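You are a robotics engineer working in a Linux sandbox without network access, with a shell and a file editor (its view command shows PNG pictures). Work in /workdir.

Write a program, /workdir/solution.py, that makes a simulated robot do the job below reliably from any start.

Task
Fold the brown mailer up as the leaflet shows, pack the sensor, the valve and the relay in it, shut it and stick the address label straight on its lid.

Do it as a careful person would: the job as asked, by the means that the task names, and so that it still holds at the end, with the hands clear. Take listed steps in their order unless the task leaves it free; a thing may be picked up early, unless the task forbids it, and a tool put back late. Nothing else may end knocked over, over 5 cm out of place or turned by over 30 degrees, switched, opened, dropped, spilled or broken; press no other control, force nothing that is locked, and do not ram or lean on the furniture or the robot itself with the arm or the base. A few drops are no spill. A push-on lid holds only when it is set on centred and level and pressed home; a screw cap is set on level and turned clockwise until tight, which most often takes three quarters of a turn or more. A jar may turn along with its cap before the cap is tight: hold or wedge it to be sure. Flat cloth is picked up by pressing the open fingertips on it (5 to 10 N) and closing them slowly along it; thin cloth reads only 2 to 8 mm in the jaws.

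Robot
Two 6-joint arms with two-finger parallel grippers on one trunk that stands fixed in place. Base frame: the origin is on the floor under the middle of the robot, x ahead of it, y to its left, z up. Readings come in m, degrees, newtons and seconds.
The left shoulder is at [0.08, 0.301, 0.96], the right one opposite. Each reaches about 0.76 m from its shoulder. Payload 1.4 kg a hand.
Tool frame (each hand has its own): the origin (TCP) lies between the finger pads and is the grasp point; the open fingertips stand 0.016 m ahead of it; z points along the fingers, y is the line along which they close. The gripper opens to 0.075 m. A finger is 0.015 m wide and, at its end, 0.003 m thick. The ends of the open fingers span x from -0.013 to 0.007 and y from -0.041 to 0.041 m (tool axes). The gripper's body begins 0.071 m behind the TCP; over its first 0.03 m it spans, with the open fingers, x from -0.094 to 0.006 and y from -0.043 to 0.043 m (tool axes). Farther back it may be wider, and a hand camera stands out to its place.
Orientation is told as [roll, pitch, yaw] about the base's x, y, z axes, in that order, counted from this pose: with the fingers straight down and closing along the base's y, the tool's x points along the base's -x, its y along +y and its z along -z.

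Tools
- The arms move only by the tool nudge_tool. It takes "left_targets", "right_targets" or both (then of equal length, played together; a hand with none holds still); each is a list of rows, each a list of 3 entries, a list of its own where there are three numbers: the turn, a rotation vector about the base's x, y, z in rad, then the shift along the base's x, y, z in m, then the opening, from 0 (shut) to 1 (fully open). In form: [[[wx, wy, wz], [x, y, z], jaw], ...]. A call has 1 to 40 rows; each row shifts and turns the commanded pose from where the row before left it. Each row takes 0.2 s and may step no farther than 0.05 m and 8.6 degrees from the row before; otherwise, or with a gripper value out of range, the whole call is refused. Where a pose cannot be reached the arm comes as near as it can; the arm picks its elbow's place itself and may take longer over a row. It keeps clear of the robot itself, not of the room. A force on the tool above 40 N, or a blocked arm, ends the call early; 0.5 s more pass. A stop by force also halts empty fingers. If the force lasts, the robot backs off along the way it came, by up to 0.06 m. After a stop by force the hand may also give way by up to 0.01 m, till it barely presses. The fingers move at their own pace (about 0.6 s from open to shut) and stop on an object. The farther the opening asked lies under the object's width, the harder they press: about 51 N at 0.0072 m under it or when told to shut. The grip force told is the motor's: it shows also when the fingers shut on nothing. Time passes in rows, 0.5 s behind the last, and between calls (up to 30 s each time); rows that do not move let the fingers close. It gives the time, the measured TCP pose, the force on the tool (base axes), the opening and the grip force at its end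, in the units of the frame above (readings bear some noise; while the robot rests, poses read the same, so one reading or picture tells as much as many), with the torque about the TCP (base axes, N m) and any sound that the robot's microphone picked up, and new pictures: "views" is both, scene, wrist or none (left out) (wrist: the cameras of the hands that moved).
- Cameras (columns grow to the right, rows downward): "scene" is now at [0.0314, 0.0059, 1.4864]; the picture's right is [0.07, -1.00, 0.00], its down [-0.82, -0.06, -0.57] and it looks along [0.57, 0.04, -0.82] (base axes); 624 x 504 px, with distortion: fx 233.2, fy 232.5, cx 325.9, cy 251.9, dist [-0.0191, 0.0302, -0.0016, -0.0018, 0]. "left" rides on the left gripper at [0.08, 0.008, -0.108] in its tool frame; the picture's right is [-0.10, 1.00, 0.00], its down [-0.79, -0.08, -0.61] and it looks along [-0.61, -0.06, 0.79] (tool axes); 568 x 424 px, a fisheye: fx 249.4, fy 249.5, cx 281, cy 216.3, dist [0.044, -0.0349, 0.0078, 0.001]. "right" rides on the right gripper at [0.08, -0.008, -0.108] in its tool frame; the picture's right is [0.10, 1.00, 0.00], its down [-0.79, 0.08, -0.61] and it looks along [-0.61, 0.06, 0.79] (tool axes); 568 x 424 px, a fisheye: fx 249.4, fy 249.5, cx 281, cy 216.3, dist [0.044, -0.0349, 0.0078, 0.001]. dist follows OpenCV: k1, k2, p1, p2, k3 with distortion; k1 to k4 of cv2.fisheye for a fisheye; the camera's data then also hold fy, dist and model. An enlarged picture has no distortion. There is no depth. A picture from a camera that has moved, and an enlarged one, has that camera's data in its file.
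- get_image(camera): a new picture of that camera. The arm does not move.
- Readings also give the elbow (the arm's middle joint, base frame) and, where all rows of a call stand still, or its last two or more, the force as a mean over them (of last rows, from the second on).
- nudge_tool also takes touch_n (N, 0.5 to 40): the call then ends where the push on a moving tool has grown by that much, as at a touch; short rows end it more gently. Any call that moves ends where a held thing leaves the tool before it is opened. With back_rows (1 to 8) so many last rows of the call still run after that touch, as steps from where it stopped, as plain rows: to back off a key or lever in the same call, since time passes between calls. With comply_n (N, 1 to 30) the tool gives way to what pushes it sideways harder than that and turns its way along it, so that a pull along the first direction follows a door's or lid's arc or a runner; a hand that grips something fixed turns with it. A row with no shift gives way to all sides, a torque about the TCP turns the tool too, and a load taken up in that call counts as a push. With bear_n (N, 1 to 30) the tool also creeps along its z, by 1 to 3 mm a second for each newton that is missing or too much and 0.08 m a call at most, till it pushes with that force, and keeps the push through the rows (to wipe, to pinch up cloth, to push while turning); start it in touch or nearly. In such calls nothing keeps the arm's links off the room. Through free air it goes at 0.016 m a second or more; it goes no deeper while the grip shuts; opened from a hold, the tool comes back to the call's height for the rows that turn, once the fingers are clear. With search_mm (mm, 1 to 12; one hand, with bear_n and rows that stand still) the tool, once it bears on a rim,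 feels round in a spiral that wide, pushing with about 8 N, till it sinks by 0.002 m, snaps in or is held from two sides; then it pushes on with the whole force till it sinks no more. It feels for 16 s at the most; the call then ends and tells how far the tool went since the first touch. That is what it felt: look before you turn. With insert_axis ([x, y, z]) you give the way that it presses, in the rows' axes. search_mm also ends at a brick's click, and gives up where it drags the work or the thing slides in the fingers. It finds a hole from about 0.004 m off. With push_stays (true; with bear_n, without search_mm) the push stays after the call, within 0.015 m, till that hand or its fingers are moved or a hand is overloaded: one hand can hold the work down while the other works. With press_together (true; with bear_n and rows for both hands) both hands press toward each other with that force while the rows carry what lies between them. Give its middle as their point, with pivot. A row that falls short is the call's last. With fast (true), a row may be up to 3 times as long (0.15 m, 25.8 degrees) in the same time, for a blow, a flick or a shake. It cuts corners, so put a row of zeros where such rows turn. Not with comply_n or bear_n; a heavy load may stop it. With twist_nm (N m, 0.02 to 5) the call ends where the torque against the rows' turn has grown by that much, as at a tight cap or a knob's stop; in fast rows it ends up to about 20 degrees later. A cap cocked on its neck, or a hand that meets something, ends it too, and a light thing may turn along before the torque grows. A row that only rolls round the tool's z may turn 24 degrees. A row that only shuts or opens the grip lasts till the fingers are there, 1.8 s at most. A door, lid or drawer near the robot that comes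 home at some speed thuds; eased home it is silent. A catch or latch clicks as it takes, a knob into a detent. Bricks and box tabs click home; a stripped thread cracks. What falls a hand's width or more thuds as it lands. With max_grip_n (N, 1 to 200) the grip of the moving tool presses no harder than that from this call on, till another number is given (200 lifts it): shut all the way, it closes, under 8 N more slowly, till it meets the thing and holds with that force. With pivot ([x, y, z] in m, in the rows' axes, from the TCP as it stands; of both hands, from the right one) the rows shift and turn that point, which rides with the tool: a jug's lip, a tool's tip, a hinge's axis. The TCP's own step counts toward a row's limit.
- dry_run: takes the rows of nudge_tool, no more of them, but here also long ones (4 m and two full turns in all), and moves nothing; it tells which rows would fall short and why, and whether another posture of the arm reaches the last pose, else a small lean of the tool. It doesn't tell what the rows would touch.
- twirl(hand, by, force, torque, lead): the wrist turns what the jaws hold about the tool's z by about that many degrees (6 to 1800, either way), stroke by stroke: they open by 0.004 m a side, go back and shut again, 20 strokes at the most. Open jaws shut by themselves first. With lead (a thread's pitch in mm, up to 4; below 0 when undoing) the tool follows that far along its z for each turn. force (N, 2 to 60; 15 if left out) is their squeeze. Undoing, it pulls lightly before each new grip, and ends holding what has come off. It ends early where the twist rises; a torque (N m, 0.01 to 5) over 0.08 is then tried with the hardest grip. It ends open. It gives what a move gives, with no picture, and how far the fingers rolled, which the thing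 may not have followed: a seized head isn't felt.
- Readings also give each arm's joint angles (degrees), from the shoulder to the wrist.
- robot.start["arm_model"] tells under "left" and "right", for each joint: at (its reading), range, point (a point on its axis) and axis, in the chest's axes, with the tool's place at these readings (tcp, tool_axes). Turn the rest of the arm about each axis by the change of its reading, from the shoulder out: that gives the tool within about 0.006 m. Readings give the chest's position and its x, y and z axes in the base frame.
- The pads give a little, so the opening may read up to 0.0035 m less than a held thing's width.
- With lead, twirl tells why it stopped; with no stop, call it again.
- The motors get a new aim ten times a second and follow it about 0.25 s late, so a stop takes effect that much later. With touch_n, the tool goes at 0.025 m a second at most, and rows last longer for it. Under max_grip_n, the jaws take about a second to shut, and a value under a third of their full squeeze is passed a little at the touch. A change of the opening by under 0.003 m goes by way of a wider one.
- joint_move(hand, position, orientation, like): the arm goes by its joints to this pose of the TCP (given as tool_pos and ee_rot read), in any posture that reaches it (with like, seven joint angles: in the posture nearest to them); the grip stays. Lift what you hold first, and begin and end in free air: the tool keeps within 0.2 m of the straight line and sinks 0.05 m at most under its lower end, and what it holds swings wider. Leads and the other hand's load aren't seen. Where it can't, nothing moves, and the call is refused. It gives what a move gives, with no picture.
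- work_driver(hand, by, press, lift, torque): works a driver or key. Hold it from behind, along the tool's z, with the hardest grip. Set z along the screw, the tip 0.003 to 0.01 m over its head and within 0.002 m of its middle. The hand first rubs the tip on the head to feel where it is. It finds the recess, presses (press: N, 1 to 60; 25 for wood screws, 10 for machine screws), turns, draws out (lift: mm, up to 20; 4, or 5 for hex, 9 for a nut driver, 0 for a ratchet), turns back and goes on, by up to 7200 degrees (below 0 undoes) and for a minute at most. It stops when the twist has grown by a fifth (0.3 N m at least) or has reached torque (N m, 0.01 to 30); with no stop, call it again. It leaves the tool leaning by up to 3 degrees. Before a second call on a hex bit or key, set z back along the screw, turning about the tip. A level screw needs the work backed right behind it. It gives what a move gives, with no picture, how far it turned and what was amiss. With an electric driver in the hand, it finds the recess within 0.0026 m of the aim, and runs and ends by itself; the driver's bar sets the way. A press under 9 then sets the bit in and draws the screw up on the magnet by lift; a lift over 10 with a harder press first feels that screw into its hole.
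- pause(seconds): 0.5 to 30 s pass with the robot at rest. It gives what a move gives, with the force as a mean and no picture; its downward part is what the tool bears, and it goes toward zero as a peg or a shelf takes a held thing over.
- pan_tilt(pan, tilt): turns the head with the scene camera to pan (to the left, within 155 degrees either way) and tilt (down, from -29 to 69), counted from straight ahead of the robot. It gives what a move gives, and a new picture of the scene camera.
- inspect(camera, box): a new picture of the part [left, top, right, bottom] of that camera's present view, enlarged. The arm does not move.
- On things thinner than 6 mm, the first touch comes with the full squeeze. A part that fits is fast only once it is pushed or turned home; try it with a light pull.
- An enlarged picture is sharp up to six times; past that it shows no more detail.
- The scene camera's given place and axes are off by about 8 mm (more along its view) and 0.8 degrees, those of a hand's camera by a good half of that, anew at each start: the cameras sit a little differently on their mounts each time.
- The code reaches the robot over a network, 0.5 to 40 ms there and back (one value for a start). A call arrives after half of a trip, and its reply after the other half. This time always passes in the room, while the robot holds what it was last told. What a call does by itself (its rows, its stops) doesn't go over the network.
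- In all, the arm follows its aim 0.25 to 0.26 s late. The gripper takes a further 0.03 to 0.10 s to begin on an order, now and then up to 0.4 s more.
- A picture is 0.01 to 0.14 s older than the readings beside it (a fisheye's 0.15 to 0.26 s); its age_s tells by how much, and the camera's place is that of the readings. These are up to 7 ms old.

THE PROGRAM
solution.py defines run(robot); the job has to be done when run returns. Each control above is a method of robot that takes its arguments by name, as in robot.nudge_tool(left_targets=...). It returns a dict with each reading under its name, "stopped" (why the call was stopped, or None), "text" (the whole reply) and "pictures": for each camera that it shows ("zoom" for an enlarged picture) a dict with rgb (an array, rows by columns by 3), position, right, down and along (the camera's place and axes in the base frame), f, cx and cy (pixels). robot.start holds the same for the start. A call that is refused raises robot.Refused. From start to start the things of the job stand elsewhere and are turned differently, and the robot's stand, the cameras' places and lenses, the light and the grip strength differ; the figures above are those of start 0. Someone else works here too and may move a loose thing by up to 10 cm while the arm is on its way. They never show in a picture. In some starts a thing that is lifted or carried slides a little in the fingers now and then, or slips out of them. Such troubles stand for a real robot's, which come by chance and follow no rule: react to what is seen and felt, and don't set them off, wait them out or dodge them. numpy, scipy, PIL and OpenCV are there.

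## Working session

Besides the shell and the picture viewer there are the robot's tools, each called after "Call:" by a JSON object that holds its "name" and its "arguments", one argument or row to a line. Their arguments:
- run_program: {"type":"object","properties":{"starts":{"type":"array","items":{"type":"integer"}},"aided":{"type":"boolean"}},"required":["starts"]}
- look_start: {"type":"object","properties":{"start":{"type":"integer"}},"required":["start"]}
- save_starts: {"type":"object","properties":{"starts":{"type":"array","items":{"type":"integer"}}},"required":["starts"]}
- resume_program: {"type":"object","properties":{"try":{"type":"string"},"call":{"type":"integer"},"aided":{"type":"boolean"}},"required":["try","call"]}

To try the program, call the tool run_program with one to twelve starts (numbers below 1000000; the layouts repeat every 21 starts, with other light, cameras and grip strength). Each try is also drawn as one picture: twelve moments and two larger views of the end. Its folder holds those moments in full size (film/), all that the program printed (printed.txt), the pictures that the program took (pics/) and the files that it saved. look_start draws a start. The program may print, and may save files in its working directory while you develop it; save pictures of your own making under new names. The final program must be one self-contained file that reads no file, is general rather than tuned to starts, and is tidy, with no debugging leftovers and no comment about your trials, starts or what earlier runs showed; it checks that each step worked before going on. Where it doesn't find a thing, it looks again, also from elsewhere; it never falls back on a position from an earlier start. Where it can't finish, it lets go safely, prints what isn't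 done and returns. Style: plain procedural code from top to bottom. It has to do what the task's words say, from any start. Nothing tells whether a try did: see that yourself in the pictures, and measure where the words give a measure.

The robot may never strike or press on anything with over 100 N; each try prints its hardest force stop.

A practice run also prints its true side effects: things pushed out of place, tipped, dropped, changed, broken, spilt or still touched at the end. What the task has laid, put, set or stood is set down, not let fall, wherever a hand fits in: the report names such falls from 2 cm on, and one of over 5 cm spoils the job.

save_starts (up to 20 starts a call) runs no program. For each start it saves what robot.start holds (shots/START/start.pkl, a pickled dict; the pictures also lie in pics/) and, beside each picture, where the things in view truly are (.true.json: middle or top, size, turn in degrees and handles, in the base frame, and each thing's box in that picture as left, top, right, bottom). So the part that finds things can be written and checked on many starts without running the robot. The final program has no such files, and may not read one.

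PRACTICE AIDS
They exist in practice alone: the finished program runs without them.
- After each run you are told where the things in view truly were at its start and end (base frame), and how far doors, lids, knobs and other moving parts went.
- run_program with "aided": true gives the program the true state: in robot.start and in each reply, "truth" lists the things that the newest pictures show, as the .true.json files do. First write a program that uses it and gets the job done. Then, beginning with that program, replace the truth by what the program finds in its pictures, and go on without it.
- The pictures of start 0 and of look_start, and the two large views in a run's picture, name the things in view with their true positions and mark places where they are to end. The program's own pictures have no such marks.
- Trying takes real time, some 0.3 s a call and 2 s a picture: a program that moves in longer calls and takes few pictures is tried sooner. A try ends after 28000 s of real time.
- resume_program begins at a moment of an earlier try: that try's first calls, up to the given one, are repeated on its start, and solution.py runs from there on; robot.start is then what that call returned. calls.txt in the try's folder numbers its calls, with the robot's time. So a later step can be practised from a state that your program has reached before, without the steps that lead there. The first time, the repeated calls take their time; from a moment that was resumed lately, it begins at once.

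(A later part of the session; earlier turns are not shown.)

```bash
cd /workdir; wc -l src/*.py; cat src/j_job.py; cat src/i_label.py
```

```text
  114 src/a_base.py
   97 src/b_model.py
  182 src/c_see.py
  215 src/d_move.py
  186 src/e_find.py
  327 src/f_fold.py
  450 src/g_parts.py
  181 src/h_lid.py
  151 src/i_label.py
   92 src/j_job.py
 1995 total
# ---------------------------------------------------------------- the job

def survey():
    travel(**{h: [aside(h)] for h in SIDE})
    calibrate(*find_mailer())
    S['view'] = picture('scene')
    look(moved=3, half=330)
    find_table()
    S['parts'] = {}
    find_parts(*PARTS)
    map_room(S['parts'].values())


def first_ear():
    crease_back_ear('left')
    check(back_earL=25)


def front_wall():
    start_front_crease()
    check(front=4)
    crease_front()
    check(front=8, front_earL=15, front_earR=15)


def ears():
    crease_back_ear('right')
    crease_front_ear('left')
    crease_front_ear('right')
    check(front=4, front_earL=20, front_earR=20, back_earR=25)
    S['first'] = 'right' if S['box'][1, 3] > 35 else 'left'


def first_flap():
    h = S['first']
    crease_side(h)
    lift(**{h: OPEN, OTHER[h]: 36})
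    check(**{'outer' + LETTER[h]: 6})


def first_side():
    h = S['first']
    clicked = roll_side(h, raise_back(OTHER[h]))
    check(10, back=5)
    if not clicked:
        debug('click', press_side(h))
        check(back=3)


def second_side():
    h = OTHER[S['first']]
    clicked = roll_side(h, crease_side(h))
    check(10, back=3, lid=3)
    if not clicked:
        debug('click', press_side(h))
        check(back=3, lid=3)


def packing():
    S['place'] = shutting_pose(S['box'])
    drag_box(S['place'])
    for name in SLOTS:
        pack(name)
    drag_box(S['place'])


def wings():
    turn_wings()
    look(moved=10, unsure={'lid': 4, 'wingL': 6, 'wingR': 6})
    for h in SIDE:
        flatten_wing(h)
        look(moved=10, unsure={'lid': 4, 'wingL': 6, 'wingR': 6})


def lid():
    hold = hold_rim()
    turn_tuck(hold)
    tip_lid(hold)
    check(12, back=3, lid=6, tuck=6)
    shut_lid(hold_rim())
    check(lid=4)


def label():
    lay_label(take_label(find_label()))
    press_label()
    peek('end', c=(0, 0, 68), half=130)


STEPS = (survey, place_blank, first_ear, front_wall, ears, first_flap, first_side, second_side, packing, wings, lid, label)


# ---------------------------------------------------------------- the label
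# Its own axes: the origin is its middle, x runs from its free end toward the feeder, z up.

FEEDER = 75.0  # its height
PINCH = 18  # how much of the label goes between the fingers
DROOP = 11  # how far its other end then hangs down


def best_places(score, count):
    """The highest peaks of a stack of score maps, as (score, map, row, column)."""
    top, peaks = score.max(0), []
    for _ in range(count):
        i, j = np.unravel_index(top.argmax(), top.shape)
        peaks.append((top[i, j], score[:, i, j].argmax(), i, j))
        cv2.circle(top, (int(j), int(i)), 15, -9, -1)
    return peaks


def label_guesses(pic):
    """Places where a pale oblong lies on a dark block."""
    grey = from_above(pic, scene_camera(pic), pic['rgb'].astype(np.float32).mean(2), FEEDER)
    grey = np.clip(grey / np.median(grey[60:160, 130:330]), 0.5, 0.9)
    x, y = np.mgrid[-105:106:3, -105:106:3]
    yaws, score = range(-60, 61, 6), []
    for yaw in yaws:
        u, v = x * cos(yaw) + y * sin(yaw), abs(y * cos(yaw) - x * sin(yaw))
        pale, dark = (abs(u) < 43) & (v < 28), (u > -10) & (u < 75) & (v < 54) & ((u > 49) | (v > 34))
        score.append(cv2.filter2D(grey, -1, pale / pale.sum() - dark / dark.sum()))
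    guesses = [flat_pose(100 + 3 * i, -700 + 3 * j, yaws[k], TABLE + FEEDER) for s, k, i, j in best_places(np.array(score), 12) if s > 0.2]
    return [guess for guess in guesses if on_table(guess[:3, 3], 0)][:2]


def fit_label(pic, camera, guess, droop=0):
    """The pose of the label in its plane, from its pale rim; None where that does not show."""
    t = np.linspace(-0.9, 0.9, 20)[:, None]
    sides = ((45 * X, 30 * Y), (-45 * X, 30 * Y), (30 * Y, 45 * X), (-30 * Y, 45 * X))
    rim, out = np.vstack([a + t * b for a, b in sides]), np.vstack([unit(a) + 0 * t for a, _ in sides])
    rim[:, 2] = -droop * ((rim[:, 0] + 45 - PINCH).clip(0) / (90 - PINCH)) ** 1.5
    grey = np.log(pic['rgb'].astype(np.float32).mean(2) + 10)
    for reach in (9, 5, 3, 2, 2):
        steps = np.arange(-reach - 1, reach + 1.1, 0.25)
        line = sample(grey, project(pic, at(inv(camera) @ guess, rim[:, None] + steps[:, None] * out[:, None])))
        fall = (line[:, :-8] - line[:, 8:]).clip(0) * (line[:, :-8] > np.percentile(line, 75) - 0.3)
        steps = steps[4:-4]
        weight = (fall - 0.6 * fall.max(1, keepdims=True)).clip(0) * (abs(steps - steps[fall.argmax(1), None]) < 2)
        offset, good = weight @ steps / (weight.sum(1) + 1e-9), fall.max(1) > 0.12
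        J = np.column_stack([out[:, :2], np.radians(np.cross(rim, out)[:, 2])])[good]
        fit = least_squares(lambda v: np.r_[J @ v - offset[good], v / 20], np.zeros(3), loss='cauchy', f_scale=reach / 3)
        guess = guess @ flat_pose(*fit.x, 0)
    debug('label', guess[:3, 3], round(heading(guess), 1), (abs(fit.fun[:-3]) < 1.2).sum())
    return guess if (abs(fit.fun[:-3]) < 1.2).mean() * len(J) > (0.35 if droop else 0.55) * len(rim) else None


def find_label():
    travel(right=[aside('right')])
    for pan, tilt in ((0, 58), (-25, 55), (-40, 48)):
        S['view'] = prepare(dict(call('pan_tilt', pan=pan, tilt=tilt)['pictures']['scene']))
        for guess in label_guesses(S['view']):
            pic = enlarged(guess[:3, 3], 130)
            label = fit_label(pic, scene_camera(pic), guess)
            if label is not None:
                return label
    raise Failed('the label is not to be seen')


def by_label(label, grasp, pitch, **more):
    """The way of the right hand that pinches the label's free end, which is bent up by the pitch."""
    slant, sign = grasp
    return aim([0, 0, 0], [cos(slant), sin(slant), 0], sign * Z, frame=label @ shift(PINCH - 45, 0, 0) @ turn(Y, pitch), **more)


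def least_pitch(label, grasp):
    """The flattest pitch at which the arm can make that pinch, and from 40 mm higher too."""
    for pitch in range(24, 60, 3):
        if all(roomy('right', by_label(label @ shift(*p), grasp, pitch)['pose']) for p in ((0, 0, 0), (-35, 0, 12), (10, 0, 60))):
            return pitch
    return 99


def on_the_lid():
    """The pose that the label is to have, as the leaflet shows it."""
    return S['box'] @ flat_pose(18, -2, 90, 68)


def take_label(label):
    """Pinches the label's free end and peels it off the feeder; returns how it is held."""
    grasp = min(((slant, sign) for sign in (1, -1) for slant in (20, 10, 0, -10)),
                key=lambda g: least_pitch(label, g) + 1.5 * least_pitch(on_the_lid(), g))
    pitch = least_pitch(label, grasp)
    debug('grasp', grasp, pitch, least_pitch(on_the_lid(), grasp))
    w = by_label(label, grasp, pitch)
    travel(right=[shifted(backed(w, 35), 90 * Z, jaw=36)])
    peek('over', 'right')
    travel(right=[backed(w, 35)])
    settle('right', close=2)
    move(step=8, right=[backed(w, 0)])
    settle('right')
    move(rest=2, right=[{**w, 'jaw': 0}])
    rep('right')
    move(step=6, right=[by_label(label @ shift(x, 0, z), grasp, pitch) for x, z in ((2, 15), (7, 32), (14, 50), (14, 90))])
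    return grasp


def lay_label(grasp):
    """Sets the label's far edge on the lid, and lays the label down from there."""
    goal, free = on_the_lid(), 90 - PINCH
    pitch = least_pitch(goal, grasp)

    def held(height, above=0):
        return by_label(goal @ shift(free - np.sqrt(free ** 2 - height ** 2), 0, height + above), grasp, pitch)

    touch = free * sin(pitch + np.degrees(DROOP / free))
    travel(right=[held(touch, 80), held(touch, 30)])
    settle('right', close=2)
    pic = enlarged(goal[:3, 3] + 60 * Z, 130)
    meant = tool_pose('right') @ inv(by_label(np.eye(4), grasp, 0)['pose'])
    seen = fit_label(pic, scene_camera(pic), meant, DROOP)
    peek('hover', c=(0, 0, 68), half=130)
    fix = np.eye(4)
    if seen is not None:
        debug('off', (inv(meant) @ seen)[:2, 3], heading(inv(meant) @ seen))
    down = [{**w, 'pose': w['pose'] @ fix} for w in [held(touch, 14), held(touch, 4)] + [held(h) for h in np.linspace(touch, 12, 5)]]
    move(step=6, right=down[:1])
    rep('right')
    move(step=4, right=down[1:4])
    move(step=4, right=down[3:])
    rep('right'); peek('laid', c=(0, 0, 68), half=130)
    hold = aim([16, 22, 68], [sin(40), 0, -cos(40)], Y, [6, 0, 16], -8 * Z, jaw=0)
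    travel(left=[shifted(idle(hold, 70), -40 * X, jaw=0), idle(hold, 15)])
    move(step=6, left=[idle(hold), hold])
    move(step=4, right=[{**down[-1], 'jaw': 10}] * 2 + [shifted(down[-1], -12 * Y)])
    move(step=5, right=[shifted(down[-1], [0, -30, 2]), shifted(down[-1], [10, -35, 50])])
    lift(30, left=0)


def press_label():
    """Presses the label on with both fingertips, from its middle outward."""
    def tips(y, jaw, up=0, force=0):
        return aim([18, y, 69 + up], 0.35 * Y - Z, -X, force=-force * Z, jaw=jaw)

    hold = on_rim('left')
    travel(left=[idle(hold, 30), idle(hold, 10)], right=[S['right']['way']])
    move(step=8, left=[idle(hold), hold])
    travel(right=[tips(0, 20, 60), tips(0, 20, 10)])
    settle('right', close=1.5)
    spots = [(y, jaw) for jaw in (20, 50) for y in (0, 13, 26, 38, -13, -26, -38)]
    move(step=15, right=[tips(*spot, *dab) for spot in spots for dab in ((8, 0), (0, 0), (0, 7), (0, 0), (8, 0))])
    lift(left=0, right=50)
    park()
```

```bash
cd /workdir; cat src/a_base.py src/d_move.py; cat dev/mk.sh dev/e32.py
```

```text
import re

import numpy as np
import cv2
from scipy.optimize import least_squares
from scipy.spatial.transform import Rotation

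# Lengths are in mm, angles in degrees, forces in N. A pose is a 4 x 4 matrix.

TABLE = 740.0
SIDE = {'left': 1, 'right': -1}
S = {}


# ---------------------------------------------------------------- geometry

def sin(a):
    return np.sin(np.radians(a))


def cos(a):
    return np.cos(np.radians(a))


def unit(v):
    v = np.asarray(v, float)
    return v / (np.linalg.norm(v, axis=-1, keepdims=True) + 1e-12)


def shift(*p):
    T = np.eye(4)
    T[:3, 3] = np.ravel(p)
    return T


def turn(axis, angle, about=(0, 0, 0)):
    """The pose that turns by angle round the axis through a point."""
    T = np.eye(4)
    T[:3, :3] = cv2.Rodrigues(unit(axis) * np.radians(angle))[0]
    T[:3, 3] = about - T[:3, :3] @ about
    return T


def twist(v):
    """The pose made of a shift v[:3] and a rotation vector v[3:]."""
    return shift(v[:3]) @ turn(v[3:], np.linalg.norm(v[3:]))


def rotvec(T):
    return np.degrees(Rotation.from_matrix(T[:3, :3]).as_rotvec())


def inv(T):
    return np.linalg.inv(T)


def at(T, p):
    return np.asarray(p, float) @ T[:3, :3].T + T[:3, 3]


def flat_pose(x, y, yaw, z=TABLE):
    return shift(x, y, z) @ turn(Z, yaw)


def heading(T):
    return np.degrees(np.arctan2(T[1, 0], T[0, 0]))


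def wrap(a, period=360):
    return (a + period / 2) % period - period / 2


X, Y, Z = np.eye(3)
DOWN = np.diag([-1.0, 1, -1, 1])


# ---------------------------------------------------------------- the arms' joints

def chain(h, q):
    """A point on each joint's axis, the axes, and the tool's pose."""
    s = SIDE[h]
    base = shift(60, 300 * s, 960) @ turn(Z, -s * q[0])
    upper = base @ shift(20, 0, 0) @ turn(Y, q[1])
    fore = upper @ shift(0, 0, 264) @ turn(Y, q[2] - 90)
    wrist = fore @ shift(245, 0, 60) @ turn(Y, q[3] - 90)
    hand = wrist @ shift(0, 0, -74) @ turn(X, s * (q[4] - 90)) @ turn(Z, s * q[5]) @ DOWN
    points = np.array([T[:3, 3] for T in (base, upper, fore, wrist, hand, hand)])
    axes = np.array([-s * Z, base[:3, 1], base[:3, 1], base[:3, 1], s * wrist[:3, 0], -s * hand[:3, 2]])
    return points, axes, hand @ shift(44, 0, 166.3)


def forward(h, q):
    return chain(h, q)[2]


def joints_for(h, T):
    s = SIDE[h]
    w = at(T, [-44, 0, -166.3]) - [60, 300 * s, 960]
    yaw = np.degrees(np.arctan2(w[1], w[0]))
    pitch, roll, spin = Rotation.from_matrix((turn(Z, -yaw) @ T @ DOWN)[:3, :3]).as_euler('YXZ', degrees=True)
    v = np.array([np.hypot(w[0], w[1]) - 20 + 74 * sin(pitch), w[2] + 74 * cos(pitch)])
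    fore = np.hypot(245, 60)
    bend = np.degrees(np.arccos(np.clip((v @ v - 264 ** 2 - fore ** 2) / (2 * 264 * fore), -1, 1)))
    q2 = np.degrees(np.arctan2(v[0], v[1]) - np.arctan2(fore * sin(bend), 264 + fore * cos(bend)))
    q3 = bend + np.degrees(np.arctan2(60, 245))
    return np.array([-s * yaw, q2, q3, pitch + 180 - q2 - q3, s * roll + 90, s * spin])


def read_pose(h, reply):
    T = shift(1000 * np.array(reply[h + '_tool_pos']))
    T[:3, :3] = Rotation.from_euler('xyz', reply[h + '_ee_rot'], degrees=True).as_matrix()
    return T @ DOWN


# ---------------------------------------------------------------- moving the arms

LOW = np.array([-148, -88, 15, -88, 2, -118.0])
HIGH = np.array([173, 118, 175, 88, 178, 118.0])
STIFFNESS = np.radians([80, 80, 80, 10, 10, 10]) * 1000  # N mm a degree
FRICTION = np.array([0.35, 1.15, 0.9, 0.85, 0.65, 0.62])  # degrees by which a joint trails its command
TIP = np.array([0, 0, 16.0])
OPEN = 75.0


class Failed(Exception):
    """A step did not work."""


def call(name, **arguments):
    reply = getattr(S['robot'], name)(**arguments)
    if 'left_tool_pos' in reply:
        S['reply'] = reply
    return reply


def begin(robot):
    S.update(robot=robot, reply=robot.start, box=np.eye(4), folds={}, scene=np.eye(4))
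    for h in SIDE:
        T = read_pose(h, robot.start)
        S[h] = dict(command=T, q=joints_for(h, T), lead=np.zeros(6), offsets=np.zeros(6), local=np.zeros(6),
                    trim=np.zeros(6), jaw=OPEN, way=way(T), mount=MOUNT[h])


def read_joints(h):
    return joints_for(h, read_pose(h, S['reply']))


def tool_pose(h):
    """Where the hand truly is."""
    return twist_at(forward(h, read_joints(h) + S[h]['offsets']), S[h]['local'])


def twist_at(T, v):
    """A tool pose shifted by v[:3] and turned by v[3:] about its tip, in base axes."""
    return shift(v[:3]) @ turn(v[3:], np.linalg.norm(v[3:]), at(T, TIP)) @ T


def gap(h):
    return 1000 * S['reply'][h + '_finger_gap']


def way(pose, point=TIP, force=(0, 0, 0), jaw=None, free=False):
    """A pose to pass, with the force that the tool's point is to push with; a free one is reached joint by joint."""
    return dict(pose=pose, point=np.array(point, float), force=np.array(force, float), jaw=jaw, free=free)


def aim(place, fingers, closing, point=TIP, force=(0, 0, 0), frame=None, **more):
    """The way that puts a point of the tool at a place; everything is given in the mailer's axes or another frame."""
    frame = S['box'] if frame is None else frame
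    z = unit(fingers)
    y = unit(closing - z * (z @ closing))
    T = np.eye(4)
    T[:3, :3] = np.column_stack([np.cross(y, z), y, z])
    return way(frame @ shift(place) @ T @ shift(-np.array(point)), point, frame[:3, :3] @ force, **more)


def shifted(w, by=(0, 0, 0), force=None, frame=None, **more):
    """The same way, moved along the mailer's axes or with another force."""
    R = (S['box'] if frame is None else frame)[:3, :3]
    return {**w, 'pose': shift(R @ by) @ w['pose'], 'force': w['force'] if force is None else R @ force,
            'jaw': None, 'free': False, **more}


def margin(h, pose):
    """By how many degrees the joints stay inside their ranges."""
    q = joints_for(h, pose) - S[h]['offsets']
    return min((q - LOW).min(), (HIGH - q).min(), q[2] - 20)


def roomy(h, pose):
    """Whether the arm takes a pose with room to spare at its joints, over the table and before the trunk."""
    outmost = np.vstack([chain(h, joints_for(h, pose))[0][3:5], at(pose, [[88, 0, -120], [-96, 45, -70], [-96, -45, -70]])])
    return margin(h, pose) > 4 and all(z > TABLE + 25 and (abs(y) > 230 or x > (205 if z < 1010 else 185)) for x, y, z in outmost)


def between(h, a, b, step):
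    """The ways of single rows from a to b."""
    start, end = at(a['pose'], b['point']), at(b['pose'], b['point'])
    spin = rotvec(b['pose'] @ inv(a['pose']))
    qa, qb = joints_for(h, a['pose']), joints_for(h, b['pose'])
    angle = np.linalg.norm(qb - qa) if b['free'] else np.linalg.norm(spin)
    n = int(max(np.linalg.norm(end - start) / step, angle / min(7.5, 0.6 * step),
                np.linalg.norm(b['force'] - a['force']) / 2.5)) + 1
    ways = []
    for t in np.arange(1, n + 1) / n:
        pose = (forward(h, qa + t * (qb - qa)) if b['free'] else
                shift(t * (end - start)) @ turn(spin, t * np.linalg.norm(spin), start) @ a['pose'])
        ways.append({**b, 'pose': pose, 'force': a['force'] + t * (b['force'] - a['force'])})
    return ways


def command_for(h, w):
    """The command that brings the soft, rubbing joints to a way."""
    arm = S[h]
    q = joints_for(h, twist_at(w['pose'], arm['trim'] - arm['local'])) - arm['offsets']
    arm['lead'] = np.clip(arm['lead'] + 8 * (q - arm['q']), -FRICTION, FRICTION)
    arm['q'], arm['way'] = q, w
    points, axes, T = chain(h, q)
    load = np.cross(axes, at(T, w['point']) - points) @ w['force'] / STIFFNESS
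    return forward(h, np.clip(q + arm['lead'] + load, LOW + 0.5, HIGH - 0.5))


def move(step=30, rest=0, options=None, **ways):
    """Takes one or both hands along their ways, by about step mm a row; two hands keep in time way by way."""
    goals = []
    for i in range(max(map(len, ways.values()))):
        paths = {h: between(h, S[h]['way'], w[i], step) if i < len(w) else [S[h]['way']] for h, w in ways.items()}
        n = max(map(len, paths.values()))
        for k in range(n):
            goals.append({})
            for h, path in paths.items():
                w = path[-(-(k + 1) * len(path) // n) - 1]
                S[h]['jaw'] = S[h]['jaw'] if w['jaw'] is None else w['jaw']
                goals[-1][h] = command_for(h, w), S[h]['jaw']
    return play(goals + goals[-1:] * rest, options or {}, 2 if step <= 15 else 0)


def play(goals, options, bumps):
    """Sends the hands through commanded poses and openings, going on after so many stops; returns all that the robot said."""
    said = ''
    while goals:
        rows, reached = {h: [] for h in goals[0]}, []
        command = {h: S[h]['command'] for h in rows}
        for i, goal in enumerate(goals):
            steps = {h: np.r_[(T - command[h])[:3, 3], rotvec(T @ inv(command[h]))] for h, (T, _) in goal.items()}
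            parts = int(max(max(np.linalg.norm(v[:3]) / 49, np.linalg.norm(v[3:]) / 8.5) for v in steps.values())) + 1
            if len(reached) + parts > 40:
                break
            for _ in range(parts):
                for h, v in steps.items():
                    rows[h].append([list(np.radians(v[3:] / parts)), list(v[:3] / parts / 1000), goal[h][1] / OPEN])
                    command[h] = shift(v[:3] / parts) @ turn(v[3:], np.linalg.norm(v[3:]) / parts, command[h][:3, 3]) @ command[h]
                reached.append((i, dict(command)))
        reply = call('nudge_tool', **{h + '_targets': r for h, r in rows.items()}, **options)
        said += reply['text']
        cut = re.search(r'(?:stopped in|as the arm can:) row (\d+)', reply['text'])
        row = int(cut[1]) - 1 if cut else len(reached) - 1
        for h in rows:
            before, goal = reached[row - 1][1][h] if row else S[h]['command'], reached[row][1][h]
            short = re.search(h + r' hand out of reach.*?short by ([\d.]+) m and ([\d.]+) deg', reply['text'])
            S[h]['command'] = stopped_short(before, goal, short) if short else goal
            if short and apart(S[h]['command'], goals[reached[row][0]][h][0]) > 70:
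                raise Failed('the %s hand cannot get to its place' % h)
        goals = goals[reached[row][0] + (not reply['stopped']):]
        if reply['stopped']:
            goals = [{h: (S[h]['command'], S[h]['jaw']) for h in SIDE} | goal for goal in goals]
            for h in SIDE:
                S[h]['command'] = read_pose(h, reply)
            bumps -= 'held thing left' not in reply['stopped']
            if bumps < 0:
                raise Failed('a move ended short: ' + reply['stopped'])
    return said


def apart(a, b):
    """How far two poses are apart, with 3 mm for each degree."""
    return np.linalg.norm((b - a)[:3, 3]) + 3 * np.linalg.norm(rotvec(b @ inv(a)))


def stopped_short(a, b, short):
    """Where the command stands after a row from a to b has fallen short."""
    t = np.clip(1 - (1000 * float(short[1]) + 3 * float(short[2])) / (apart(a, b) + 1e-9), 0, 1)
    spin = rotvec(b @ inv(a))
    return shift(t * (b - a)[:3, 3]) @ turn(spin, t * np.linalg.norm(spin), a[:3, 3]) @ a


def miss(h):
    """How far the tool's point is from its way, in the mailer's axes."""
    w = S[h]['way']
    return S['box'][:3, :3].T @ (at(tool_pose(h), w['point']) - at(w['pose'], w['point']))


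def where(h, point=None):
    """The place of a point of the tool in the mailer's axes."""
    return at(inv(S['box']) @ tool_pose(h), S[h]['way']['point'] if point is None else point)


def settle(h, axes=(1, 1, 1), close=0.8, tries=3):
    """Corrects the command till the hand is on its way along the given axes of the mailer."""
    for _ in range(tries):
        off = S['box'][:3, :3] @ (miss(h) * axes)
        tilt = rotvec(tool_pose(h) @ inv(S[h]['way']['pose']))
        if np.linalg.norm(off) < close:
            return
        S[h]['trim'] = np.clip(S[h]['trim'] - 0.7 * np.r_[off, tilt], -25, 25)
        move(**{h: [S[h]['way']]})


def travel(**ways):
    """Takes hands through free air."""
    for h in ways:
        S[h]['trim'] = np.zeros(6)
    move(step=45, **{h: [{**w, 'free': True} for w in path] for h, path in ways.items()})


def parked(h):
    return way(shift(270, 400 * SIDE[h], 960) @ DOWN, jaw=OPEN)


def ready(h):
    """The way over the table from which a hand goes out to the parts."""
    return way(shift(330, min(330, S['edge'] - 110) if h == 'left' else -330, 920) @ DOWN)


def aside(h):
    """The way on which an arm hides nothing of the table."""
    return way(shift(200, 470 * SIDE[h], 1010) @ turn(Z, 30 * SIDE[h]) @ DOWN, jaw=OPEN)


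#!/bin/bash
# mk.sh prog.py [run:checkpoint ...]
cd /workdir; cat src/[a-y]_*.py dev/dbg.py $1 > solution.py; shift
python3 - "$@" >> solution.py <<'P'
import sys,pickle,zlib,base64
out={}
for a in sys.argv[1:]:
    run,ck=a.split(':'); t=open(f'runs/{run}/ck_{ck}.txt').read(); n=int(open(f'runs/{run}/ck_{ck}.n').read())
    out[pickle.loads(zlib.decompress(base64.b64decode(t)))['reply']['time']]=(t,n); print(run,'call',n,file=sys.stderr)
print('STATE=',out or None)
P
python3 -m py_compile solution.py
def run(robot):
    D['file']=True
    if STATE: restore(robot)
    else: begin(robot); S['step']=0
    try:
        while S['step']<len(STEPS):
            f=STEPS[S['step']]; f(); S['step']+=1; checkpoint(f.__name__)
            if f.__name__==globals().get('UNTIL'): break
    except Exception as e:
        print(traceback.format_exc()); _print('FAILED in',f.__name__,repr(e)[:200],'call',D['n'])
```

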